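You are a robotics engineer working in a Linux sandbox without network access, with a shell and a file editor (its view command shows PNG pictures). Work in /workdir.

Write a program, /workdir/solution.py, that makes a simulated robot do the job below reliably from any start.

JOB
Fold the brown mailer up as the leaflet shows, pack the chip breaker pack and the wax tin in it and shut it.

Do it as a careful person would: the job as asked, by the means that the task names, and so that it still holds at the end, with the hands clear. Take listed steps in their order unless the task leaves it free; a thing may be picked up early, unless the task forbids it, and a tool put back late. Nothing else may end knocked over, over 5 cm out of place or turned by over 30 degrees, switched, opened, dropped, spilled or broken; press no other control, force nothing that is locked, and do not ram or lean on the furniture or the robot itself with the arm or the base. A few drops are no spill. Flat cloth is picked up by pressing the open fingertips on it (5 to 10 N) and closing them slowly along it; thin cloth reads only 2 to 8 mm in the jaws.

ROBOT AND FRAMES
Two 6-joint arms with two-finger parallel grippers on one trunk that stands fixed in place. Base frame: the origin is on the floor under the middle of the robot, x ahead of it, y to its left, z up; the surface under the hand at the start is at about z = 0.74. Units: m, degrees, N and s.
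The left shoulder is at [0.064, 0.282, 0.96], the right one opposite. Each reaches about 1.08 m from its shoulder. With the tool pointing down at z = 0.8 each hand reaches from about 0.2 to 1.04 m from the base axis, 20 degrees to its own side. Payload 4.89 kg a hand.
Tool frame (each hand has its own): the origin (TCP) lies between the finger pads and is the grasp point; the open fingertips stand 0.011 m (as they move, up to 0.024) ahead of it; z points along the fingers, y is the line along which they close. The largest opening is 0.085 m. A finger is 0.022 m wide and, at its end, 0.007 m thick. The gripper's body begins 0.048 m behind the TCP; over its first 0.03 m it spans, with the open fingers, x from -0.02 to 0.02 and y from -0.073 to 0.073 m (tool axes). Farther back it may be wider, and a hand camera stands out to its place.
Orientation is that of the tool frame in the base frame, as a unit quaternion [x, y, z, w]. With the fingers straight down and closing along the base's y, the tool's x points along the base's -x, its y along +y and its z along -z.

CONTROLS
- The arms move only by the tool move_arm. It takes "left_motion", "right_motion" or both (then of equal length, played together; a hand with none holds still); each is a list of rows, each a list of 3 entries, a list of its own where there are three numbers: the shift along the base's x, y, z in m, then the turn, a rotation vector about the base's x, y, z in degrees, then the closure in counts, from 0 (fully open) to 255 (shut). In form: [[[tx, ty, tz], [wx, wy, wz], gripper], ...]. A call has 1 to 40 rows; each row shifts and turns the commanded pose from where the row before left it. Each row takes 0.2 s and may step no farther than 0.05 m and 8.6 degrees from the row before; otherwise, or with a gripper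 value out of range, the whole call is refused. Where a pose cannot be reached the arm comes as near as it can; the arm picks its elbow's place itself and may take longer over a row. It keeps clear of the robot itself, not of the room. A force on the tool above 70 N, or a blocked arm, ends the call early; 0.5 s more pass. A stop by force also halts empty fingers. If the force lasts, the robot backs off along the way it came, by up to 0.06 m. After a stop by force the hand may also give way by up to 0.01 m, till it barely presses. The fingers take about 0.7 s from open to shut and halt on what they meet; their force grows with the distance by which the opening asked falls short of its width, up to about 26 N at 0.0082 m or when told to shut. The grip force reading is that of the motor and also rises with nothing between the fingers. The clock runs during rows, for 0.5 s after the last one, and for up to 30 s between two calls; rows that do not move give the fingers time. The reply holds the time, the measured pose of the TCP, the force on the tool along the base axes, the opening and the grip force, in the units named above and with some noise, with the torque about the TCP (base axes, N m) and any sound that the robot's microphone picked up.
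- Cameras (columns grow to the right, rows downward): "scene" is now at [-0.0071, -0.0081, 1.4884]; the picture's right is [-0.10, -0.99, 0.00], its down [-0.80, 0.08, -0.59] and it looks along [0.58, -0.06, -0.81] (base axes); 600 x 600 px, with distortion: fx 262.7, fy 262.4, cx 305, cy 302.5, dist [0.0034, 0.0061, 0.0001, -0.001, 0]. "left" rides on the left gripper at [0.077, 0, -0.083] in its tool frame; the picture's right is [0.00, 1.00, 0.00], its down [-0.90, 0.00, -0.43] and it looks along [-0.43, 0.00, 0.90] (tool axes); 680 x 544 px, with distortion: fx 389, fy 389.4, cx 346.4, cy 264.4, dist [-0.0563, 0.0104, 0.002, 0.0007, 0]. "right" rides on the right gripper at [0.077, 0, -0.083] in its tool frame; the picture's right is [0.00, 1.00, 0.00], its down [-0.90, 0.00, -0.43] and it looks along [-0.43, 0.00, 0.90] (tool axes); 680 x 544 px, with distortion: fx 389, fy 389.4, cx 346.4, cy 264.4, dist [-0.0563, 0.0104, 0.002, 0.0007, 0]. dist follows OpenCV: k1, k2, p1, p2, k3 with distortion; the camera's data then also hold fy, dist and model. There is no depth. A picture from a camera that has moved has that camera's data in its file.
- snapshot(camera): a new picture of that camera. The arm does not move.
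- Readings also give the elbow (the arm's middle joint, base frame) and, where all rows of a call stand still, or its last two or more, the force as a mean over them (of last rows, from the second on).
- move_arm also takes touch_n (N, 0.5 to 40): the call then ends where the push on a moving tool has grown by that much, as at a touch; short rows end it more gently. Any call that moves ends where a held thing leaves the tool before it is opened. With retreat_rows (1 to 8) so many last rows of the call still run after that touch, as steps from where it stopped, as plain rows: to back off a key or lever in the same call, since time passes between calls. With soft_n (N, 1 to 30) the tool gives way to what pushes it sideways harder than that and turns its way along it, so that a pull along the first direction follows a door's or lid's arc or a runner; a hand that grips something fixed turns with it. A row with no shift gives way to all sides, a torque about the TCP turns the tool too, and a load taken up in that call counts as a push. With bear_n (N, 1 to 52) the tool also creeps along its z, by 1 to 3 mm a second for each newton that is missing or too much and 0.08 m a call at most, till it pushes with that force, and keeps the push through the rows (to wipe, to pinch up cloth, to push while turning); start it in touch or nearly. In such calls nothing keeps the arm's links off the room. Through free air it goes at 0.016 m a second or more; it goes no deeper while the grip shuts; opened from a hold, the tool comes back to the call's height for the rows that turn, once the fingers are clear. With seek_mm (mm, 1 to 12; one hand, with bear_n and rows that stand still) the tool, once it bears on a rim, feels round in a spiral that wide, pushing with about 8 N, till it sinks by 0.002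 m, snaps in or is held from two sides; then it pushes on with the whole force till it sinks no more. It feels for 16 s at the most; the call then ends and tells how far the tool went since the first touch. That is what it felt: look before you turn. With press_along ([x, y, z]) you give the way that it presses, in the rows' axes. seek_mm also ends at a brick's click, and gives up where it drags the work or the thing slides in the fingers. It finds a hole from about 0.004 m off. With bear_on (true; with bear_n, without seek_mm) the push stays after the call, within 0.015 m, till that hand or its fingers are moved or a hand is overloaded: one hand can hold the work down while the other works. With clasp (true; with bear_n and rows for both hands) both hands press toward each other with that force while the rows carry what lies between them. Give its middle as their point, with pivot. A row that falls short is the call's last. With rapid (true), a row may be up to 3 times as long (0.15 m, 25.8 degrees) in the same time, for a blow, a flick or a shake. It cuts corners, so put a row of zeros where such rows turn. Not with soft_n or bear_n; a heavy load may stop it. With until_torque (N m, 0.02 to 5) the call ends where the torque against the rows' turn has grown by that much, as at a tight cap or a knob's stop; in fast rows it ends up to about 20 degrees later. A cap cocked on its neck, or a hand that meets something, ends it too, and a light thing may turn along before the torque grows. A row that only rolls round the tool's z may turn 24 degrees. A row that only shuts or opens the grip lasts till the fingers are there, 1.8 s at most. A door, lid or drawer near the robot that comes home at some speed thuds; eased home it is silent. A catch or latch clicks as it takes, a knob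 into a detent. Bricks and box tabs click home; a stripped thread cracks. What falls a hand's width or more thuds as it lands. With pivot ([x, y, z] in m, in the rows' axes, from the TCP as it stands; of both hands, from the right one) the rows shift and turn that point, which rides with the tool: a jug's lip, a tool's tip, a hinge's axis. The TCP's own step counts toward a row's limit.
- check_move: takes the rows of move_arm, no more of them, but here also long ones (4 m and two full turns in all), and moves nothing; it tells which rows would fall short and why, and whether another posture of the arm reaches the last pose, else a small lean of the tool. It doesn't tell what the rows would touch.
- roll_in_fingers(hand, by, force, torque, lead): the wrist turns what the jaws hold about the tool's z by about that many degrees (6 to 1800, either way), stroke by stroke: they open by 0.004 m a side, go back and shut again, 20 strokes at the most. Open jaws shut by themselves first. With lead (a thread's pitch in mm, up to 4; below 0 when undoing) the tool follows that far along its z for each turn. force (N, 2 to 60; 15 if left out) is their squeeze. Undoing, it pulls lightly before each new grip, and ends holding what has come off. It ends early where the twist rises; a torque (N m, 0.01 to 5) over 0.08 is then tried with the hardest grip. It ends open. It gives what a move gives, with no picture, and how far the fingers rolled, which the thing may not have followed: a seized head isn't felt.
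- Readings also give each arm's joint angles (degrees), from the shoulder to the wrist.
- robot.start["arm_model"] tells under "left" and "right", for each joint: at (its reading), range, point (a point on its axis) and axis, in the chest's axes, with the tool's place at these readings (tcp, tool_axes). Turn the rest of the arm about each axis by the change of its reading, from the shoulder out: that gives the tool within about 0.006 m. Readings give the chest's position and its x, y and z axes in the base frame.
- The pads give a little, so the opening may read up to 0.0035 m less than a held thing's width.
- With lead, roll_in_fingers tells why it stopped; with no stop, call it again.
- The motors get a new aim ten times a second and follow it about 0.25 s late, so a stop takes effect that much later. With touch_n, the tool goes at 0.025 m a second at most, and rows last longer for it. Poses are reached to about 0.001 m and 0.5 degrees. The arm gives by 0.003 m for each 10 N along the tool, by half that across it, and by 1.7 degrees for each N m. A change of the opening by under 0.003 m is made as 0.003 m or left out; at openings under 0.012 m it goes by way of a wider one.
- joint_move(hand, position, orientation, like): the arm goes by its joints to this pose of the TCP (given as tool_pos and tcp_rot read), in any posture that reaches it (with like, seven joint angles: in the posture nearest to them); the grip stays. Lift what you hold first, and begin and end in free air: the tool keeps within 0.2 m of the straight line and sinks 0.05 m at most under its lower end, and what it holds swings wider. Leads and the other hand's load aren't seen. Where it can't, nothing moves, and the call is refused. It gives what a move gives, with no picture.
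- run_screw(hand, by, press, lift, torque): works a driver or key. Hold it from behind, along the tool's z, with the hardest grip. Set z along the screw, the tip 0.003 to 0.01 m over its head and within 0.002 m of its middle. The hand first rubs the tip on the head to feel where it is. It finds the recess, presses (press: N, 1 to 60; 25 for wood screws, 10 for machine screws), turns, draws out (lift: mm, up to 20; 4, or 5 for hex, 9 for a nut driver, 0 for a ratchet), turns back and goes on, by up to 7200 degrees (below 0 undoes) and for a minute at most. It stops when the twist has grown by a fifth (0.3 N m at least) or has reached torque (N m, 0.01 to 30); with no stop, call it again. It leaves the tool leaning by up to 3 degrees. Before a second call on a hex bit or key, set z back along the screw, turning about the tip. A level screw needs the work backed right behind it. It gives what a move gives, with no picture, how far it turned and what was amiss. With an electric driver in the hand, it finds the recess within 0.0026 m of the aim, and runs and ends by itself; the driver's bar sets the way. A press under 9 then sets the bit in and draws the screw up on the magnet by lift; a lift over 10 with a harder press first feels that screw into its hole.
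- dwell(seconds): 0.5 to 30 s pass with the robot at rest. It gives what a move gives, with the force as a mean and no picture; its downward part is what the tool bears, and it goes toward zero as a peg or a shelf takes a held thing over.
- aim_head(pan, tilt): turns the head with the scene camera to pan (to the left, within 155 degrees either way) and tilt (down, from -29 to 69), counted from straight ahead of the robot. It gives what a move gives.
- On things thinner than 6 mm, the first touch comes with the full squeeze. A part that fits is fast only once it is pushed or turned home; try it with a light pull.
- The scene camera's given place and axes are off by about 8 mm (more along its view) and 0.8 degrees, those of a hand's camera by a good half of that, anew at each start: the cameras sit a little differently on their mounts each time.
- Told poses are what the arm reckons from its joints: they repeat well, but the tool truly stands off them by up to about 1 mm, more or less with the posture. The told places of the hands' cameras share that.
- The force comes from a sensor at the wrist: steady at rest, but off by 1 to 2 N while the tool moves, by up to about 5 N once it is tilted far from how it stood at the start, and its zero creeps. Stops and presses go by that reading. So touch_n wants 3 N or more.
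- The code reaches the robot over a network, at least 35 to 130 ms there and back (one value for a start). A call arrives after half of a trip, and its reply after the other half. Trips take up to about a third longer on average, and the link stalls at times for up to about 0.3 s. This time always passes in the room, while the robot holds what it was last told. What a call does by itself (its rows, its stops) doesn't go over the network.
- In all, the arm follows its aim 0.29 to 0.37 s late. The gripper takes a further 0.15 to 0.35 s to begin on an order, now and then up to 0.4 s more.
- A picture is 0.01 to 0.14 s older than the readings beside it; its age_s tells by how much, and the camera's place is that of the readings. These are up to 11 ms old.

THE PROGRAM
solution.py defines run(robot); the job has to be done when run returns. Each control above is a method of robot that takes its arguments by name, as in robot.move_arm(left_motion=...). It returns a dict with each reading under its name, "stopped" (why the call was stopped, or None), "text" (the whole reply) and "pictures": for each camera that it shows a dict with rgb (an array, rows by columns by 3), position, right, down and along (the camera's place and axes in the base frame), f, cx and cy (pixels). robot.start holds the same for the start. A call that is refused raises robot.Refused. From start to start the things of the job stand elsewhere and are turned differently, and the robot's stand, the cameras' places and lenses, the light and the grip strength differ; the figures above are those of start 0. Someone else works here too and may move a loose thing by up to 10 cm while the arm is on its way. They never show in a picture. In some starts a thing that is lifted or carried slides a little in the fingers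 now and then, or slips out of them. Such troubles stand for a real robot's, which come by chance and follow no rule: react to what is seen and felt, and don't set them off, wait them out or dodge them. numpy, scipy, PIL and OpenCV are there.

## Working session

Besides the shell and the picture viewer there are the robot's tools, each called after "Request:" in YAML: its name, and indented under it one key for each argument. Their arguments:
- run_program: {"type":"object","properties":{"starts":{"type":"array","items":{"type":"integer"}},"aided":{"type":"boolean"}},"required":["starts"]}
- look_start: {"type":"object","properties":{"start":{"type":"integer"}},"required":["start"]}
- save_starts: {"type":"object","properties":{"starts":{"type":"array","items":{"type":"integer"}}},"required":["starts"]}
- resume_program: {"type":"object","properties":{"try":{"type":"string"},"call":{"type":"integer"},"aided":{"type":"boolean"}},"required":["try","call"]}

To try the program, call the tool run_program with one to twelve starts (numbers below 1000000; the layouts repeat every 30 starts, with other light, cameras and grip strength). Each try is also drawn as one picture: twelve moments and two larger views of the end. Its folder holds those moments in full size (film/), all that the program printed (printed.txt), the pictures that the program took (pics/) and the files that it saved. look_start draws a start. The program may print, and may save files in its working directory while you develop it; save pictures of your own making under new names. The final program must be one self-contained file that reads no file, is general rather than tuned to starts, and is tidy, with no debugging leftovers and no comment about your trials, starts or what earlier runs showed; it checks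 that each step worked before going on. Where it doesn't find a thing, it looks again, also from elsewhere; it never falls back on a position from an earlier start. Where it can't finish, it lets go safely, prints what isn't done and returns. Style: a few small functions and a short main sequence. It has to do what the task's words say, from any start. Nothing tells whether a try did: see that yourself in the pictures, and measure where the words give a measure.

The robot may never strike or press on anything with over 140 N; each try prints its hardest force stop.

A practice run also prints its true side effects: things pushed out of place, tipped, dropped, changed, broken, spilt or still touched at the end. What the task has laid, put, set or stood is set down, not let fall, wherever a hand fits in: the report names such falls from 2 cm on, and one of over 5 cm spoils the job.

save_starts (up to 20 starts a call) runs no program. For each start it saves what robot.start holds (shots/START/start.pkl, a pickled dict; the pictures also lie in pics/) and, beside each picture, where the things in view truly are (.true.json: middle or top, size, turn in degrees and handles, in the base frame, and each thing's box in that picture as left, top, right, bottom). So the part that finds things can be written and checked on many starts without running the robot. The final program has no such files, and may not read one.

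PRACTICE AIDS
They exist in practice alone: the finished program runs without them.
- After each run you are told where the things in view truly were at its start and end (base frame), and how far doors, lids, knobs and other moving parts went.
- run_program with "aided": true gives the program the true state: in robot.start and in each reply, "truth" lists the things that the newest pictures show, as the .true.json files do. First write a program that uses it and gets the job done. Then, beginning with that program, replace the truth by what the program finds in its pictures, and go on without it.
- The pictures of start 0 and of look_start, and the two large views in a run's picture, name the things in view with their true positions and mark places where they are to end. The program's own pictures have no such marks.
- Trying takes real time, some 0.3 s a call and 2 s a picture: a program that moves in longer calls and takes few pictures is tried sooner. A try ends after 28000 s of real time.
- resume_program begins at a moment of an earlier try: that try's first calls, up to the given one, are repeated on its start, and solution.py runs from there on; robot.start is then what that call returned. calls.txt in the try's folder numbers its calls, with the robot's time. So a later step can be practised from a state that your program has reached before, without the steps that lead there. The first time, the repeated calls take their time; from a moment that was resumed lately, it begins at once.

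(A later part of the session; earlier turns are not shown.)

```bash
cd /workdir && cat src/e_steps.py
```

```text
# ---------------------------------------------------------------- getting ready

def slide(bench, needs, effort):
    """Slide the mailer, with a hand on each side flap, to where it is best worked on; False if it lies well."""
    mailer = bench.mailer
    x, y, spin = best_move(mailer, bench.room, bench.shoulders, needs, effort)
    if not (x or y or spin):
        return False
    presses = {side: tip((146 * side, -4, 3), tool(-90, 8, 0, side)) for side in NAME}
    bench.move_both({side: [pose.shift(50 * side, 0, 280), pose.shift(0, 0, 40)] for side, pose in presses.items()})
    for side, pose in presses.items():
        press(bench, side, pose, 10)
    shift = mailer.frame()[1].inv().apply([x, y, 0])
    parts = np.linspace(0, 1, int(max(np.linalg.norm(shift) / 8, abs(spin) / 2)) + 2)
    bench.move_both({side: [bench.aimed(side).turned(UP, spin * part).shift(shift * part) for part in parts]
                     for side in NAME})
    for key, by in zip(PLACE, (x, y, spin)):
        mailer.state[key] += by
    bench.move_both({side: [bench.aimed(side).shift(0, 0, 14), bench.aimed(side).shift(35 * side, 0, 150)]
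                     for side in NAME})
    return True


def make_room(bench):
    for effort in (1.5, 3, 6):
        bench.room = survey(bench.mailer, bench.find(bench.mailer))
        if not slide(bench, FOR_END_WALLS, effort):
            return
    bench.find(bench.mailer)


def make_room_at_sides(bench):
    """With the lid up, the mailer can go farther back, where the arms can work on its sides."""
    for effort in (1, 4):
        bench.look(RIGHT)
        if not slide(bench, FOR_SIDE_WALLS, effort):
            return
    bench.look(RIGHT)


def calibrate(bench):
    """Find how each hand's camera sits on its mount, from three views of the flat blank."""
    mailer, views = bench.mailer, {side: [] for side in NAME}
    for place in (lambda side: tip((190 * side, 20, 226), tool(0, 20, 0, side)),
                  lambda side: tip((170 * side, 60, 160), tool(-140, 10, 10, side)), lookout):
        bench.move_both({side: [place(side)] * 2 for side in NAME})
        for side, name in NAME.items():
            views[side].append(bench.view(name))
    for side, name in NAME.items():
        bench.mounts[name][:] = 0
        fit(mailer, views[side], PLACE, reaches=(40, 30, 20))
        mount = (bench.mounts[name], vec(4, 4, 5, 0.4, 0.4, 0.4))
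        if fit(mailer, views[side], PLACE, [mount], (30, 24, 20, 16, 12, 12, 8, 8, 6, 4, 3, 3)) < 0.6:
            raise Lost("the views of the blank do not agree")


# ---------------------------------------------------------------- holding and prying

def press(bench, side, pose, force):
    """Come down gently on what should lie at `pose`, and bear on it."""
    if bench.move(side, pose.shift(0, 0, 7), touch=10):
        raise Trouble("something is in the way of the fingers")
    bench.zero(side)
    if not bench.push(side, UP, force, 7 + force / 4, slack=force / 7, most=16 + force / 3):
        raise Trouble("there is nothing under the fingers")


def hold(bench, side, pose, *way):
    """Hold the mailer down, coming by way of these offsets, and let the other hand see how it lies."""
    bench.move(side, *(pose.shift(offset) for offset in way))
    bench.exits[side] = [(0, 0, 10), *reversed(way)]
    press(bench, side, pose, 28)
    bench.look(-side)
    if np.linalg.norm(bench.measured(side).point - pose.point) > 15:
        raise Trouble("the mailer is not where it was")


def hold_floor(bench, side):
    hold(bench, side, against((14 * side, -8, 3), UP, tool(0, 22, 0, side)), (40 * side, 0, 120), (5 * side, 0, 60))


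def verify(bench, side, least, expected):
    """Take the hand away, and see that panels stand at their `least` angle; `expected` is where they should rest."""
    bench.withdraw(side)
    bench.mailer.state.update(expected)
    bench.look(side, least)
    for panel, angle in least.items():
        if bench.angle(panel) < angle:
            raise Trouble(f"the {panel} stands at only {bench.angle(panel):.0f} degrees")


def pry(bench, side, edge, outward, rot, radius, force, angle):
    """Push against an edge of the flat blank and lift it by friction, about the crease `radius` away."""
    outward = vec(*outward, 0)
    above = tip(vec(*edge, 7) - 6 * outward, rot)
    bench.move(side, above.shift(0, 0, 70), above.shift(0, 0, 20), above)
    bench.zero(side)
    if not bench.push(side, UP, 4, 5.5, most=10):
        raise Trouble("the fingers did not feel the blank")
    level = bench.aimed(side).shift(0, 0, bench.force(side)[2] / 2.7)
    bench.move(side, level.shift(0, 0, 4), level.shift(25 * outward + 4 * UP), level.shift(25 * outward - 2.5 * UP), step=12)
    if not bench.push(side, outward, force, 8 + force / 4, stiffness=2.5, slack=0.7):
        raise Trouble("the fingers found no edge")
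    seated, radius = bench.aimed(side), radius - force / 4

    def arc(a):
        return seated.shift((radius - min(a / 48, 0.5)) * (outward * cos(a) + UP * sin(a)) - radius * outward)

    bench.move(side, *map(arc, np.linspace(0, angle, 16)[1:]))
    held = bench.force(side) @ (outward * cos(angle) + UP * sin(angle)) > 1.5
    bench.wait(3)
    clear = seated.shift(12 * outward)
    bench.move(side, arc(0.8 * angle).shift(3 * outward), arc(0.55 * angle).shift(12 * outward),
               clear.shift(0, 0, angle * radius / 240), clear.shift(0, 0, 3), step=8)
    if not held:
        raise Trouble("the edge slipped off the fingers")


# ---------------------------------------------------------------- front wall, back wall and ears

def break_back_crease(bench):
    """Bend the blank once along the back wall's crease, so that the lid stands off the table."""
    hold(bench, LEFT, against((25, 88, 3), UP, tool(-90, -30, 10)), (0, 0, 60))
    pry(bench, RIGHT, (32, -112.5), (0, -1), tool(), 166.5, 9, 40)
    bench.mailer.state["back wall"] = 20


def raise_front_wall(bench):
    def edge(a):
        return tip((32, -63 - 58.5 * cos(a) - 1.5 * sin(a), max(2, 58.5 * sin(a) - 10)), tool())

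    def face(a):
        normal = vec(0, -sin(a), -cos(a))
        point = vec(32, -53.5 - 48 * cos(a), 1.5 + 48 * sin(a)) + 1.5 * normal
        return against(point, normal, tool(-90, np.interp(a, (90, 137), (0, 15))))

    hold(bench, LEFT, against((15, 25, 3), UP, tool(-90, -30, 15)), (0, 0, 60))
    if bench.angle("front wall") < 15:
        pry(bench, RIGHT, (32, -112.5), (0, -1), tool(), 58.5, 13, 42)
    else:
        bench.move(RIGHT, edge(0).shift(0, -12, 80), edge(0).shift(0, -12, 2))
    bench.move(RIGHT, *map(edge, range(10, 91, 4)), *map(face, range(97, 139, 4)))
    bench.wait(8)
    bench.move(RIGHT, face(120), face(100), tip((32, -95, 50), tool()), tip((60, -95, 110), tool()), step=10)
    verify(bench, RIGHT, {"front wall": 65}, {"front wall": 80})


def raise_back_wall(bench):
    """Hook the fingers under the raised corner of the right wing and lift."""
    def hook(a):
        rot = (turn((0, 1, 0), np.interp(a, (25, 60), (0, 30)))
               * turn((-0.94, 0.34, 0), np.interp(a, (30, 70), (12, 0))) * tool(-110))
        return tip(vec(102, 54 + 152 * cos(a), 1 + 152 * sin(a)) + rot.apply([-11, 0, min(20, 152 * sin(a) - 4)]), rot)

    hold(bench, LEFT, against((35, 0, 3), UP, tool(-90, -35, -10)), (0, 0, 110))
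    bench.move(RIGHT, hook(6).shift(15, 8, 95), hook(6).shift(4, 12, 60), hook(6).shift(4, 12, 0))
    bench.move(RIGHT, *map(hook, range(6, 94, 3)))
    bench.wait(3)
    bench.move(RIGHT, hook(93).shift(5, 50, -10), hook(93).shift(20, 90, -5), hook(93).shift(50, 110, 60), step=10)
    verify(bench, RIGHT, {"back wall": 35}, {"back wall": 50})


def set_back_wall(bench):
    """Bend the back wall far over, by the lid, so that it stays up."""
    def behind(a):
        lid, reach = a + np.interp(a, (47, 90), (0, 11)), np.interp(a, (70, 100), (157, 142))
        point = vec(20, 54 + 59 * cos(a) + reach * cos(lid),
                    1.5 + 59 * sin(a) + reach * sin(lid) - np.interp(a, (70, 100), (14, 0)))
        normal = vec(0, sin(max(90, a + 14)), -cos(max(90, a + 14)))
        return against(point + 1.5 * normal, normal, tool(-90, 10))

    hold(bench, LEFT, against((-150, -15, 3), UP, tool(-90, -42)), (0, 0, 130), (0, 0, 30))
    bench.move(RIGHT, behind(36).shift(140, -20, 120), behind(36).shift(60, 0, 60), behind(36).shift(0, 5, 40))
    bench.move(RIGHT, *map(behind, range(36, 138, 3)))
    bench.wait(8)
    bench.move(RIGHT, *map(behind, range(130, 65, -10)), behind(70).shift(0, 0, 50))
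    verify(bench, RIGHT, {"back wall": 68}, {"back wall": 80})


def fold_ears(bench, side):
    """Fold the back ear, then the front ear of this side far in; they spring back to upright."""
    def ear(end, a):
        up, inward = vec(0, end * cos(75), sin(75)), vec(0, -end * sin(75), cos(75))
        along, normal = vec(side * cos(a), 0, 0) + inward * sin(a), vec(side * sin(a), 0, 0) - inward * cos(a)
        reach, rot = 38, tool(-90, 15, -5, side)
        if end > 0:
            reach = np.interp(a, (0, 40, 80), (43, 45, 38))
            rot = tool(np.interp(a, (20, 100), (-15, -90)), np.interp(a, (35, 110), (36, 15)),
                       np.interp(a, (0, 60), (0, -12)), side)
        return against(vec(95 * side, 54 * end, 1.5) + 26 * up + reach * along + 1.5 * normal, normal, rot)

    back, front = NAME[side] + " back ear", NAME[side] + " front ear"
    hold_floor(bench, -side)
    for end, panel, way_in, way_out in ((1, back, [(30, 0, 60), (25, 0, 0)], [(15, -10, 0), (15, -30, 55)]),
                                        (-1, front, [(0, -18, 55), (0, -12, 0)], [(15, 0, 0), (15, 0, 70)])):
        if bench.angle(panel) < 70:
            bench.move(side, *(ear(end, -15).shift(u * side, v, z) for u, v, z in way_in), ear(end, -15))
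            bench.move(side, *(ear(end, a) for a in range(-8, 161, 8)))
            bench.wait(8)
            bench.move(side, *(ear(end, a) for a in range(150, 70, -15)),
                       *(ear(end, 75).shift(u * side, v, z) for u, v, z in way_out))
    verify(bench, side, {back: 70, front: 70}, {back: 92, front: 92})


# ---------------------------------------------------------------- side walls

def on_flap(side, outer, top, inner, reach):
    """The point on the outside of the inner wall, `reach` from its crease, for these three crease angles."""
    def along(a):
        return vec(side * cos(a), 0, sin(a))

    end = outer + top + inner
    return (vec(98.3 * side, 0, 1.5) + 59.1 * along(outer) + 6.7 * along(outer + top)
            + reach * along(end) + 1.5 * along(end - 90))


def raise_side(bench, side):
    """Lift the side flap, so that it stays half up."""
    def under(outer, top, inner):
        lean = np.interp(outer, (40, 90), (28, 15))
        rot = tool(0, lean, 0, side)
        if outer + top + inner > 90 - lean:
            return corner(on_flap(side, outer, top, inner, 41), rot)
        pose = corner(on_flap(side, outer, top, inner, 56.4) + rot.apply([0, 0, 15.4]), rot)
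        return pose.shift(0, 0, max(0, 1 + 11 * sin(lean) + 24 * cos(lean) - pose.point[2]))

    outer, top, inner = (f"{NAME[side]} {part}" for part in ("outer wall", "wall top", "inner wall"))
    hold_floor(bench, -side)
    if bench.angle(outer) + bench.angle(top) + bench.angle(inner) < 15:
        pry(bench, side, (220.5 * side, 0), (side, 0), tool(0, 0, 0, side), 62, 9, 56)
    else:
        bench.move(side, under(0, 0, 10).shift(10 * side, 0, 100))
    angles = [(0, 0, 18), (0, 0, 24), (1, 2, 28), (3, 4, 31), (6, 6, 34), (10, 7, 36)]
    angles += [(a, 8 + a / 30, 35 + a / 7) for a in range(14, 80, 4)]
    bench.move(side, under(0, 0, 10).shift(10 * side, 0, 4), under(0, 0, 10).shift(3 * side, 0, 0),
               *(under(*three) for three in angles))
    bench.wait(3)
    bench.move(side, *(under(a, 4, 30) for a in (75, 60, 45)), under(30, 4, 30).shift(30 * side, 0, 20), step=12)
    verify(bench, side, {outer: 25}, {outer: 42, top: 2, inner: 26})


def hold_ears(bench, side):
    """Bear on the tips of both ears of this side, which pulls the front and back walls upright."""
    def spread(wall):
        v, z = 54 + 48.8 * cos(wall) - 36 * sin(wall), 1.5 + 48.8 * sin(wall) + 36 * cos(wall)
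        return tip((95 * side, 0, z), tool(0, 4, 0, side), 2 * v - 13)

    bench.look(side)
    bench.move(side, spread(70).shift(0, 0, 60), *[spread(70).shift(0, 0, 12)] * 3)
    bench.exits[side] = [(0, 0, 70)]
    bench.zero(side)
    bench.move(side, spread(70).shift(0, 0, -2), *(spread(a).shift(0, 0, -4) for a in (*range(72, 91, 2), 90)), step=4)
    if not bench.push(side, UP, 15, 1, slack=2, most=10):
        raise Trouble("the ears give way")
    bench.mailer.state.update({"front wall": 89, "back wall": 89})
    bench.look(-side)


def crown(bench, side):
    """Stand the outer wall up, and flatten the narrow strip that is to be the wall's top."""
    def behind(outer, top):
        lean = np.interp(outer + top, (40, 90, 140), (28, 15, 0))
        return corner(on_flap(side, outer, top, 28, 9), tool(0, lean, 0, side))

    bench.move(side, *(behind(32, 0).shift(u * side, 0, z) for u, z in ((70, 90), (50, 10), (12, 0))))
    bench.move(side, *(behind(a, a / 20) for a in range(34, 91, 4)))
    bench.move(side, *(behind(90, a) for a in (12, 20, 30, 40, 50, 62, 72)), behind(90, 72).shift(0, 0, -14), step=2)
    bench.wait(6)
    bench.move(side, *(behind(90, 72).shift(u * side, 0, z) for u, z in ((0, 0), (10, 12), (50, 40), (120, 55))), step=15)


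def lock_side(bench, side):
    """Scoop the flap up, roll the inner wall over the ears, and pinch it till its tabs click into the floor."""
    def scoop(u, z, width, lean):
        middle = vec(u * side, 0, z) - width / 2 * vec(side * cos(lean), 0, -sin(lean))
        return tip(middle, tool(-90, lean, 0, side), width)

    def rolled(a):
        top = np.interp(a, (60, 145, 180), (34, 98, 80))
        u, _, z = on_flap(side, 90, top, a - top, 45)
        low = min(z, np.interp(a, (60, 112), (50, 42)))
        return scoop(100.3, low, np.hypot(100.3 - u * side, z - low), np.degrees(np.arctan2(z - low, 100.3 - u * side)))

    def pinch(u, z, lean=0, width=0):
        return tip((u * side, 0, z), tool(-90, lean, 0, side), width)

    outer, top, inner = (f"{NAME[side]} {part}" for part in ("outer wall", "wall top", "inner wall"))
    if bench.angle(NAME[-side] + " outer wall") < 80:
        hold_ears(bench, -side)
    else:
        hold_floor(bench, -side)
    crown(bench, side)
    bench.move(side, scoop(215, 130, 85, 40), scoop(200, 70, 85, 48), scoop(195, 36, 85, 50))
    bench.move(side, scoop(150, 35, 85, 55), *(scoop(100.3 + 48 * cos(a), 1.5 + 48 * sin(a), 85, 55) for a in range(45, 91, 9)),
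               *(scoop(100.3, 50, width, 55) for width in (76, 68, 60, 60)), step=10)
    bench.move(side, *map(rolled, range(60, 151, 10)), pinch(91, 22, -10, 33), pinch(92, 22, -10, 28), step=4)
    bench.move(side, *[pinch(93, 22.5, -10)] * 4, *(pinch(95 + lean / 5, 22.5, lean) for lean in (-8, -7, -5, -4, -2, 0)))
    bench.move(side, pinch(95, 8.5), step=2)
    bench.move(side, pinch(95, 19.5))
    thickness = bench.measured(side).width
    bench.move(side, pinch(95, 19.5).opened(36 if thickness < 12 else 70))
    bench.move(side, bench.aimed(side).shift(0, 0, 58))
    if 6 < thickness < 12:
        bench.move(side, pinch(95, 75), pinch(95, 75))
        bench.move(side, pinch(95, 64), pinch(95, 51), step=4)
        bench.move(side, pinch(95, 75))
    verify(bench, side, {outer: 82}, {outer: 90, top: 92, inner: 87})
    if not 6 < thickness < 12:
        raise Trouble(f"the {NAME[side]} wall is {thickness:.0f} mm thick")
    bench.mailer.state.update({"front wall": 90, "back wall": 90, NAME[side] + " front ear": 90, NAME[side] + " back ear": 90})


# ---------------------------------------------------------------- packing

def place_of(bench, thing):
    """Where the thing is in the mailer's frame, and how it is turned there."""
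    return bench.to_box(Pose(*thing.frame(), 0)).point, thing.state["yaw"] - bench.mailer.state["yaw"]


def side_of(bench, thing):
    thing.state["z"] = TABLE
    bench.find(thing)
    return RIGHT if place_of(bench, thing)[0][0] > 0 else LEFT


def spot(thing, view, centre, reach):
    """Find the thing near `centre` in a hand's view."""
    found = search(thing, view, centre, reach, range(0, 180, 5))
    if not found or fit(thing, [view], PLACE, reaches=(20, 12, 8, 5, 4)) < 0.4:
        raise Trouble(f"the {thing.name} is not where it should be")


def grip_on(bench, side, thing):
    """The pose with open fingers round the thing; a round one is taken with the camera towards the robot."""
    point, yaw = place_of(bench, thing)
    rot = tool(-90 if thing is bench.tin else (side * yaw + 120) % 180 - 120, side=side)
    return tip((*point[:2], thing.grip_height), rot, thing.width).opened(thing.width + 24)


def pick(bench, side, thing):
    """Home in on the thing with the hand's camera, and shut the fingers on it."""
    bench.move(side, beside(side, grip_on(bench, side, thing), 220))
    for above in (150, 70):
        view = bench.view_from(side, grip_on(bench, side, thing).shift(0, -above / 4, above))
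        spot(thing, view, thing.point(0, 0, 0), 130)
    grip = grip_on(bench, side, thing)
    bench.move(side, grip.shift(0, 0, 30))
    if bench.move(side, grip, touch=8):
        raise Trouble(f"the fingers came down on the {thing.name}")
    bench.move(side, grip.opened(0))
    return grip.opened(0)


def carry(bench, side, thing, *poses, step=30, touch=None):
    bench.move(side, *poses, step=step, touch=touch)
    if abs(bench.measured(side).width - thing.width) > 5:
        raise Trouble(f"the {thing.name} is not well held")


def let_go(bench, side, thing, play):
    here = bench.aimed(side).opened(thing.width + play)
    bench.move(side, here)
    bench.move(side, here.shift(0, 0, 60), here.shift(0, -30, 85), step=20)


def put_down(bench, side, thing, grip):
    """Set the held thing on the table, with the hand at `grip`."""
    here = bench.measured(side).opened(0)
    here = here.shift(0, 0, max(0, 100 - here.point[2]))
    bench.move(side, here, beside(side, here, 100), beside(side, grip, 100), grip.shift(0, 0, 70), grip.shift(0, 0, 30))
    bench.move(side, grip, touch=8)
    let_go(bench, side, thing, 24)


def clear_away(bench):
    """Set the tin and the pack farther off if they lie close behind a side flap."""
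    def merit(place):
        there = bench.mailer.point(*place)[:2]
        reach = np.linalg.norm(there - bench.shoulders[side][:2])
        return min(bench.room(there[None, None]).item(), 90) * (320 < reach < 850) - np.linalg.norm(place - point) / 10

    for thing in (bench.tin, bench.breakers):
        side = side_of(bench, thing)
        point, _ = place_of(bench, thing)
        if abs(point[0]) < 240 and point[1] < 120:
            place = max((vec(u * side, v, 0) for u in range(300, 381, 20) for v in range(-60, 241, 20)), key=merit)
            if merit(place) > 40:
                put_down(bench, side, thing, pick(bench, side, thing).shift(place - point))
                bench.room = survey(bench.mailer, bench.find(bench.mailer))


def pack(bench, thing, level, camera, play):
    """Lay the thing in the box at height `level`, with the camera at this bearing; open the fingers by `play`."""
    def over(v, z):
        return tip((0, v, z + thing.grip_height), tool(camera, side=side), thing.width).opened(0)

    side = side_of(bench, thing)
    bench.look(-side)
    hold(bench, -side, tip((-95 * side, -5, 62), tool(-90, 30, 0, -side)), (-20 * side, 0, 100), (0, 0, 20))
    grip = pick(bench, side, thing)
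    try:
        carry(bench, side, thing, grip.shift(0, 0, 15), grip.shift(0, 0, 70))
        carry(bench, side, thing, *(beside(side, pose, over(0, 76).point[2]) for pose in (grip, over(-30, 76))))
        carry(bench, side, thing, over(-30, 76))
        carry(bench, side, thing, over(-20, 72), over(-2, 67), over(-2, level + 15), step=10)
        carry(bench, side, thing, over(-2, level), touch=12)
        if bench.measured(side).point[2] > over(-2, level + 8).point[2]:
            raise Trouble(f"the {thing.name} does not go down into the box")
    except Trouble:
        if bench.measured(side).width > 5:
            put_down(bench, side, thing, grip)
        raise
    let_go(bench, side, thing, play)
    bench.withdraw(side)
    thing.state["z"] = TABLE + level
    spot(thing, bench.look(side), bench.mailer.point(0, 0, 0), 40)


def pack_breakers(bench):
    pack(bench, bench.breakers, 6, 0, 7)


def pack_tin(bench):
    pack(bench, bench.tin, 17, -90, 16)


# ---------------------------------------------------------------- the lid

def fold_wing(bench, side):
    def wing(a):
        along, normal = vec(side * cos(a), -sin(a), 0), vec(side * sin(a), cos(a), 0)
        rot = tool(-90, np.interp(a, (0, 90, 160), (30, 22, 10)), np.interp(a, (0, 90, 160), (12, -12, -25)), side)
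        crease = vec(87 * side, 54 - np.interp(a, (0, 20, 150), (0, 7, -7)), 105)
        return against(crease + 40 * along + 1.5 * normal, normal, rot)

    panel = NAME[side] + " wing"
    hold(bench, -side, tip((0, -5, 36), tool(0, 25, -16, -side)), (-20 * side, -50, 130), (0, -8, 50))
    bench.move(side, wing(-20).shift(70 * side, -40, 80), wing(-20).shift(60 * side, 10, 10), wing(0).shift(10 * side, 22, 0))
    bench.move(side, *map(wing, (*range(0, 100, 9), *range(106, 163, 7))))
    bench.wait(8)
    bench.move(side, *map(wing, range(150, 80, -15)), wing(85).shift(20 * side, 0, 0), wing(85).shift(60 * side, -20, 60))
    verify(bench, side, {panel: 86}, {panel: 96})


def hold_wall(bench):
    """Bear on the outer edge of the left wall with both fingers, clear of the lid's way."""
    bench.look(LEFT)
    hold(bench, LEFT, tip((-103, -8, 60.5), tool(0, 30, 0, LEFT), 60), (-40, 0, 70), (0, 0, 20))


def on_tuck(lid, tuck, reach):
    """The point on the outside of the tuck, `reach` from its crease, with the lid `lid` above shut."""
    def along(a):
        return vec(0, -cos(a), sin(a))

    return vec(0, 54, 60.5) + 104.6 * along(lid) + reach * along(lid - tuck) + 1.5 * along(lid - tuck + 90)


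def bend_tuck(bench):
    """Press the tuck over by its top edge; it is to stay springy, as that keeps the lid shut."""
    def edge(a):
        point = on_tuck(np.interp(a, (0, 30), (93, 89)), a, 52.4)
        return tip(point + (0, 3, -np.interp(a, (40, 85), (3, 1))), tool())

    def face(lid, a):
        return corner(on_tuck(lid, a, 38), tool())

    hold_wall(bench)
    bench.move(RIGHT, edge(0).shift(120, -40, 50), edge(0).shift(0, 0, 15), edge(0).shift(0, 0, 6))
    bench.move(RIGHT, edge(0), step=3)
    bench.move(RIGHT, *map(edge, (*range(5, 60, 5), *range(60, 85, 6))))
    bench.move(RIGHT, face(88, 90), face(82, 92), face(78, 95), step=5)
    bench.wait(3)
    bench.move(RIGHT, face(88, 70), face(88, 40), tip((0, 20, 240), tool()), step=20)
    verify(bench, RIGHT, {"tuck": 35}, {"tuck": 52})


def shut_lid(bench):
    """Straddle the lid and the tuck, pinch the tuck in past the front wall, and push the lid home."""
    def lid_point(lid, back):
        return vec(0, 54, 60.5) + (104.6 - back) * vec(0, -cos(lid), sin(lid)) + 1.5 * vec(0, sin(lid), cos(lid))

    def on_lid(lid, back, lean, width):
        return tip(lid_point(lid, back) - width / 2 * vec(0, cos(lean), sin(lean)), tool(0, 0, -lean), width)

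    def wedge(lid, tuck):
        back = np.interp(tuck, (35, 113), (15, 42))
        _, v, z = lid_point(lid, back) - on_tuck(lid, tuck, 36)
        return on_lid(lid, back, np.degrees(np.arctan2(z, v)), np.hypot(v, z))

    def home(lid):
        back, lean = np.interp(lid, (0, 24), (36, 42)), np.interp(lid, (0, 24), (-4, 26))
        return on_lid(lid, back, lean, wedge(24, 117).width)

    hold_wall(bench)
    astride = on_lid(90, 15, 0, 85).shift(0, 12, 0)
    bench.move(RIGHT, astride.shift(0, 0, 95), astride)
    bench.move(RIGHT, *(on_lid(lid, 15, np.interp(lid, (40, 60), (-13, 0)), 85) for lid in range(88, 39, -4)))
    bench.move(RIGHT, *(wedge(40, tuck) for tuck in (35, 35, 45, 55, 65, 75, 85, 95, 103, 110, 117)), step=3)
    bench.move(RIGHT, *(wedge(lid, 117) for lid in (36, 32, 28, 24)), *map(home, (*range(22, -1, -2), -3)), step=3)
    bench.wait(8)
    bench.move(RIGHT, bench.aimed(RIGHT).shift(0, 0, 25), step=5)
    verify(bench, RIGHT, {"lid": 84, "left wing": 60, "right wing": 60}, {"lid": 90, "tuck": 90})


# ---------------------------------------------------------------- the job

STEPS = [(make_room,), (calibrate,), (clear_away,), (break_back_crease,), (raise_front_wall,), (raise_back_wall,), (set_back_wall,),
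         (make_room_at_sides,), (fold_ears, RIGHT), (fold_ears, LEFT), (raise_side, LEFT), (lock_side, LEFT), (raise_side, RIGHT),
         (lock_side, RIGHT), (pack_breakers,), (pack_tin,), (fold_wing, LEFT), (fold_wing, RIGHT), (bend_tuck,),
         (shut_lid,)]


def attempt(bench, step, *arguments):
    """Do a step; after trouble take the hands away, and try again."""
    for _ in range(4):
        try:
            return step(bench, *arguments)
        except Trouble as trouble:
            print(f"{step.__name__}: {trouble}")
            lost = isinstance(trouble, Lost)
        finally:
            for side in sorted(NAME, key=lambda side: bool(bench.exits[side])):
                bench.withdraw(side)
        if lost:
            bench.find(bench.mailer)
    raise GiveUp(f"{step.__name__} keeps failing")


def run(robot):
    bench = Bench(robot)
    for number, step in enumerate(STEPS):
        try:
            attempt(bench, *step)
        except (GiveUp, Trouble, robot.Refused) as reason:
            print(f"Stopped: {reason}. Not done:", ", ".join(step.__name__ for step, *_ in STEPS[number:]))
            return
    print("The mailer is folded, packed and shut.")
```

```bash
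cd /workdir; ls runs | tail -12; cat dev/s.sh dev/l.sh dev/v.sh dev/ed.py; head -c 2500 runs/046_start11/log.txt; echo; head -c 2000 runs/046_start18/log.txt; df -h /workdir | tail -1; nproc
```

```text
042_start0
042_start1
042_start11
043_start10
044_start0
045_start0
046_start1
046_start11
046_start18
046_start28
046_start4
046_start9
#!/bin/bash
# s.sh RUN : only the unusual lines of each log
cd /workdir; for d in runs/$1*; do echo "--- $d"; awk '/^== /{st=$2} /^!!|MOVED|STOP|SHORT|TEXT|inhand|^END|Error|Traceback/{print st": "$0} /^   look/{if (match($0,/\[0\.[0-6][0-9]?(, [0-9.]+)?\]/)) print st": "$0}' $d/log.txt | grep -v "held thing.*withdraw\|MOVED.*brown mailer.*slide\|MOVED.*\(pack\|tin\) by.*\(carry\|put_down\)" | sed -E 's/ +/ /g; s/; the commanded pose is now the measured one//; s/stopped in //; s/, approached as far as the arm can//' | cut -c1-${W:-190} | head -${2:-25}; done
#!/bin/bash
# l.sh RUN FROM [N] : log of a run from step FROM
cd /workdir; for d in runs/$1*; do echo "--- $d"; sed -n "/^== ${2:-0} /,\$p" $d/log.txt | grep -v "TEXT \[\"[a-z]* joints" | sed -E 's/ +/ /g' | cut -c1-${W:-170} | head -${3:-60}; done
#!/bin/bash
# v.sh RUN FROMCALL TOCALL : verbose log
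cd /workdir; for d in runs/$1*; do awk -v a=$2 -v b=$3 '/^#/{n=substr($1,2)+0; if(n>=a&&n<=b)print}' $d/vlog.txt | sed -E 's/ +/ /g; s/\[ /[/g; s/^(#[0-9]+) [a-z_]+:/\1 /; s/>(hold_floor|hold|verify|look):[0-9]+//g' | cut -c1-${W:-200}; done
def sub(f,a,b,n=1):
    f={'a':'src/a_geo.py','b':'src/b_vis.py','c':'src/c_mot.py','d':'src/d_bench.py','e':'src/e_steps.py'}.get(f,f)
    s=open(f).read(); assert s.count(a)>=1,(f,a); assert n==0 or s.count(a)==1,('many',f,a); open(f,'w').write(s.replace(a,b))
def between(f,a,b,new):
    f={'a':'src/a_geo.py','b':'src/b_vis.py','c':'src/c_mot.py','d':'src/d_bench.py','e':'src/e_steps.py'}.get(f,f)
    s=open(f).read(); i=s.index(a); j=s.index(b,i+1) if b else len(s); open(f,'w').write(s[:i]+new+s[j:])
== 0 make_room () #0 t=0
   fit #2 at [ 332.3  -72.  -122.9] err [  7.3 -11.    0.1] agree 0.83
   TEXT ["right hand out of reach, approached as far as the arm can: row 14 (row 14: the arm would meet the robot's body; short by 0.019 m and 0.0 degrees)"] make_room:670>slide:653
   TEXT ["right hand out of reach, approached as far as the arm can: row 1 (row 1: the arm would meet the robot's body; short by 0.025 m and 0.0 degrees)"] make_room:670>slide:655>press:704
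   TEXT ["right hand out of reach, approached as far as the arm can: row 1 (row 1: the arm would meet the robot's body; short by 0.025 m and 0.0 degrees)"] make_room:670>slide:655>press:704
   TEXT ["right hand out of reach, approached as far as the arm can: row 1 (row 1: the arm would meet the robot's body; short by 0.025 m and 0.0 degrees)"] make_room:670>slide:655>press:704
   TEXT ["right hand out of reach, approached as far as the arm can: row 1 (row 1: the arm would meet the robot's body; short by 0.025 m and 0.0 degrees)"] make_room:670>slide:655>press:704
   TEXT ["right hand out of reach, approached as far as the arm can: row 1 (row 1: the arm would meet the robot's body; short by 0.025 m and 0.0 degrees)"] make_room:670>slide:655>press:704
   TEXT ["right hand out of reach, approached as far as the arm can: row 1 (row 1: the arm would meet the robot's body; short by 0.025 m and 0.0 degrees)"] make_room:670>slide:655>press:704
   TEXT ["right hand out of reach, approached as far as the arm can: row 1 (row 1: the arm would meet the robot's body; short by 0.025 m and 0.0 degrees)"] make_room:670>slide:655>press:704
   TEXT ["right hand out of reach, approached as far as the arm can: row 1 (row 1: the arm would meet the robot's body; short by 0.025 m and 0.0 degrees)"] make_room:670>slide:655>press:704
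   TEXT ["right hand out of reach, approached as far as the arm can: row 1 (row 1: the arm would meet the robot's body; short by 0.025 m and 0.0 degrees)"] make_room:670>slide:655>press:704
   TEXT ["right hand out of reach, approached as far as the arm can: row 1 (row 1: the arm would meet the robot's body; short by 0.025 m and 0.0 degrees)"] make_room:670>slide:655>press:704
   TEXT ["right hand out of reach, approached as far as the arm can: row 1 (row 1: the arm would meet the robot's body; short by 0.025 m and 0.0 degrees)"] make_room:670>slide:655>press:704
   TEXT ["right hand out of reach, approached as far as the arm can: row 1 (row 1: the arm would meet the robot's body; short by 0.0
== 0 make_room () #0 t=0
   fit #2 at [339.8  86.3 -52.9] err [-4.4 -1.2 -0.8] agree 0.86
   TEXT ["left hand out of reach, approached as far as the arm can: row 14 (row 14: the arm would meet the robot's body; short by 0.038 m and 0.0 degrees)"] make_room:670>slide:653
   TEXT ["left hand out of reach, approached as far as the arm can: row 1 (row 1: the arm would meet the robot's body; short by 0.035 m and 0.0 degrees)"] make_room:670>slide:655>press:704
   TEXT ["left hand out of reach, approached as far as the arm can: row 1 (row 1: the arm would meet the robot's body; short by 0.035 m and 0.0 degrees)"] make_room:670>slide:655>press:704
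   TEXT ["left hand out of reach, approached as far as the arm can: row 1 (row 1: the arm would meet the robot's body; short by 0.035 m and 0.0 degrees)"] make_room:670>slide:655>press:704
   TEXT ["left hand out of reach, approached as far as the arm can: row 1 (row 1: the arm would meet the robot's body; short by 0.035 m and 0.0 degrees)"] make_room:670>slide:655>press:704
   TEXT ["left hand out of reach, approached as far as the arm can: row 1 (row 1: the arm would meet the robot's body; short by 0.035 m and 0.0 degrees)"] make_room:670>slide:655>press:704
   TEXT ["left hand out of reach, approached as far as the arm can: row 1 (row 1: the arm would meet the robot's body; short by 0.035 m and 0.0 degrees)"] make_room:670>slide:655>press:704
   TEXT ["left hand out of reach, approached as far as the arm can: row 1 (row 1: the arm would meet the robot's body; short by 0.035 m and 0.0 degrees)"] make_room:670>slide:655>press:704
   TEXT ["left hand out of reach, approached as far as the arm can: row 1 (row 1: the arm would meet the robot's body; short by 0.035 m and 0.0 degrees)"] make_room:670>slide:655>press:704
   TEXT ["left hand out of reach, approached as far as the arm can: row 1 (row 1: the arm would meet the robot's body; short by 0.035 m and 0.0 degrees)"] make_room:670>slide:655>press:704
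   TEXT ["left hand out of r/dev/vda        252G  2.2G   79G   3% /
2
```

```bash
cd /workdir && cat dev/v4.py; cat dev/lay.py; cat runs/046_start9/log.txt | head -70
```

```text
import re
exec(open('/workdir/dev/vt.py').read())
ims=[]; res={}; ids=[int(a) for a in sys.argv[1:]] or range(30)
for i in ids:
    s=start(i); M,P,C=new_things(); mount=np.zeros(6)
    v=View(s['pictures']['scene'],mount,hulls(s)).balance(vec(560,0)); search(M,v,vec(600,0),500,np.arange(-180,180,6)); v.balance(M.point(0,110,0)); fit(M,[v],dict(x=20,y=20,yaw=5),reaches=(6,4,3))
    sh={k:1000*vec(*s['arm_model'][n]['point'][0]) for k,n in NAME.items()}
    room=survey(M,v); low=M.point(0,0,0)[:2]-560; top=v.from_above(v.rgb,low,(281,281),4.,TABLE); free=room(np.dstack(np.meshgrid(np.arange(281),np.arange(281)))*4.+low)>0
    im=np.uint8(np.clip(top*110,0,255)); im[free==0,0]=200; im=np.ascontiguousarray(im); g=true_pose(truth(i)); G=[]; txt=''
    for needs,e,col in ((FOR_END_WALLS,1.5,(0,255,255)),(FOR_SIDE_WALLS,1,(255,255,0))):
        m=best_move(M,room,sh,needs,e); g=g+m; G.append(g)
        for k,by in zip(PLACE,m): M.state[k]+=by
        q=(M.corners()[:,:2]-low)/4; cv2.drawContours(im,cv2.findContours(paint(free.shape,[q[p] for p in M.prisms]),0,1)[0],-1,col,1)
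        M.state.update({'front wall':80,'back wall':80})
        d=[abs((u+1j*w)*np.exp(1j*np.radians(g[2]))+g[0]+1j*g[1]-(60-420j*k)) for k in NAME for u,w in needs.wrists[k]]
        txt+=f' {"" if m.any() else "="}{g[0]:.0f},{g[1]:.0f},{g[2]:.0f} e{160-.15*(min(d)-319):.0f}'
    T=truth(i); loc=lambda n:(complex(*T[n]['centre'][:2])*1000-complex(g[0],g[1]))*np.exp(-1j*np.radians(g[2])); p,t=loc('chip breaker pack'),loc('wax tin'); txt+=f" P{p.real:.0f},{p.imag:.0f},{(T['chip breaker pack']['yaw']-g[2]+90)%180-90:.0f} T{t.real:.0f},{t.imag:.0f}"
    im=np.ascontiguousarray(im.transpose(1,0,2)[::-1,::-1][30:200,15:-15]); cv2.putText(im,str(i),(5,15),0,0.5,(255,255,255),1); ims.append(im)
    res[i]=G; print(i,txt,end=' | ' if i%2==0 else '\n')
if len(ids)==30: pickle.dump(res,open('/workdir/dev/goals.pkl','wb'))
cv2.imwrite('v/a.png',(np.vstack([np.hstack(ims[k:k+6]) for k in range(0,30,6)]) if len(ids)==30 else cv2.resize(np.hstack([i[:,30:-30] for i in ims]),None,fx=2.5,fy=2.5))[...,::-1])
import json,pickle,glob,numpy as np
def truth(i):
    T={}
    for f in glob.glob(f'/workdir/shots/{i}/pics/*.true.json'):
        d=json.load(open(f)); d=d['things'] if isinstance(d,dict) else d
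        for t in d: T[t['name']]=t
    return T
def start(i): return pickle.load(open(f'/workdir/shots/{i}/start.pkl','rb'))
if __name__=='__main__':
  for i in range(30):
    T=truth(i); m=T['brown mailer']; c=np.array(m['centre']); a=np.radians(m['yaw']); R=np.array([[np.cos(a),np.sin(a)],[-np.sin(a),np.cos(a)]])
    s=start(i); L=lambda p:'(%d,%d)'%tuple(R@(np.array(p[:2])-c[:2])*1000)
    print(i,c[:2],m['yaw'],' '.join(f"{n.split()[-1]}{L(t['centre'])}"+(f"{(t['yaw']-m['yaw']+90)%180-90:.0f}" if 'pack' in n or 'leaf' in n else '') for n,t in T.items() if not n.startswith('brown')),'| L',L(s['left_tool_pos']),s['left_tool_pos'][2],'R',L(s['right_tool_pos']),s['right_tool_pos'][2],s['head pan, tilt'],round(s['pictures']['scene']['f']))
== 0 make_room () #0 t=0
   fit #2 at [ 544.5   57.9 -117.9] err [-14.9  -5.3   0.3] agree 0.76
== 1 calibrate () #4 t=9
   fit #13 at [ 561.2   61.3 -118.6] err [ 1.9 -1.7 -0.5] agree 0.70
   fit #13 at [ 558.9   62.6 -117.8] err [-0.5 -0.4  0.2] agree 0.96 [-1.   1.  -0.5  0.2  0.1 -0.7]
   fit #13 at [ 556.5   61.7 -118. ] err [-2.8 -1.3  0.1] agree 0.42
   fit #13 at [ 559.1   63.8 -118.2] err [-0.3  0.8 -0.1] agree 0.91 [-3.4 -0.7  6.4 -0.1  0.1 -0. ]
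== 2 clear_away () #15 t=23
   fit wax tin #17 err [-14.5  -3.9] -74 z 8 agree 1.00
   fit chip breaker pack #19 err [-32.5 -12. ] 1 z 8 agree 1.00
== 3 break_back_crease () #21 t=33
   look r #28 err [ 1.1 -0.6  0.3] [0.93] 
== 4 raise_front_wall () #39 t=71
   look r #46 err [ 1.1 -0.5  0. ] [0.9] 
   look r #63 err [ 1.4 -0.3  0.2] [0.96] frowal=79(79)
== 5 raise_back_wall () #65 t=128
   look r #72 err [ 1.2 -0.2  0.2] [0.96] 
   look r #79 err [ 1.3 -0.3 -0. ] [0.97] bacwal=45(44)
== 6 set_back_wall () #81 t=166
   look r #87 err [ 1.3 -0.2  0.2] [0.98] 
   look r #94 err [ 0.9 -0.4  0.2] [0.97] bacwal=77(77)
== 7 make_room_at_sides () #96 t=202
   look r #98 err [ 0.7 -1.2  0.2] [0.97] 
   MOVED #108 brown mailer by [ 30. -25.   1.] yaw 13.0 tilt 0 make_room_at_sides:679>slide:658
   look r #111 err [ 0.6 -0.3  0.3] [0.94] 
== 8 fold_ears (1,) #113 t=227
   look r #119 err [ 0.6 -0.6  0.2] [0.97] 
   look r #130 err [ 0.9 -1.   0.4] [0.96] Rfroear=92(93) Rbacear=92(90)
== 9 fold_ears (-1,) #132 t=285
   look l #139 err [-1.1 -1.1 -0.1] [0.93] 
   look l #150 err [-1.4 -0.9 -0. ] [0.94] Lfroear=92(94) Lbacear=92(91)
== 10 raise_side (-1,) #152 t=345
   look l #159 err [-1.4 -1.2 -0.1] [0.92] 
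   look l #173 err [-1.1 -0.9 -0. ] [0.93] Loutwal=41(41)
== 11 lock_side (-1,) #175 t=398
   look r #177 err [ 0.6 -0.5  0.4] [0.93] 
!! lock_side: the ears give way
   look r #191 err [ 0.5 -1.2 -0.3] [0.93] frowal=79(92) bacwal=77(91)
   look l #200 err [-1.3 -0.8 -0.3] [0.92] 
   #210 heard: click, click lock_side:941
   look l #219 err [-1.6 -0.2 -0.3] [0.9] Loutwal=89(90)
== 12 raise_side (1,) #221 t=532
   look r #227 err [0.3 0.4 0.1] [0.97] 
   look r #240 err [ 0.3  0.4 -0.2] [0.99] Routwal=41(40)
== 13 lock_side (1,) #242 t=584
   look r #248 err [ 0.4  0.5 -0.3] [0.97] 
   STOP #256 stopped in row 20 (right hand): the held thing left the tool; the commanded pose is now the measured one lock_side:939
   #260 heard: click, click lock_side:941
   look r #269 err [-0.4  0.4 -0.1] [0.98] Routwal=89(90)
== 14 pack_breakers () #271 t=654
   fit chip breaker pack #279 err [-0.3  2.9] 0 z 8 agree 0.87
   look r #281 err [-0.3  0.1 -0.1] [0.99] 
   look l #287 err [-1.1 -0.3 -0.1] [0.91] 
   fit chip breaker pack #290 err [-0.9  0.3] -0 z 8 agree 1.00
   fit chip breaker pack #292 err [-0.7  0.1] -0 z 8 agree 0.94
   inhand #296 chip breaker pack [-1.5  0.3 19. ] tilt 0
   inhand #300 chip breaker pack [-1.3 -0.5 19.3] tilt 1
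   look l #306 err [-1.2 -0.9  0.1] [0.92] 
   fit chip breaker pack #306 err [0.2 6.8] 1 z 11 agree 0.55
== 15 pack_tin () #308 t=710
   fit wax tin #310 err [-10.3  -5.9] -74 z 8 agree 1.00
   look l #312 err [-1.2 -0.9 -0. ] [0.91] 
   look r #318 err [ 0.2 -0.2  0.5] [0.98] 
   fit wax tin #321 err [0.7 0.2] -66 z 8 agree 0.93
   fit wax tin #323 err [1.1 0. ] 34 z 8 agree 0.95
   inhand #327 wax tin [ 1.2  0.3 15.7] tilt 0
   inhand #330 chip breaker pack [ 5.8 -2.6 44.7] tilt 0
   inhand #331 chip breaker pack [ 6.5 -2.7 31.6] tilt 0
   look r #336 err [-0.  -0.4  0. ] [0.98] 
   fit wax tin #336 err [-0.3  2.1] 34 z 27 agree 0.48
```

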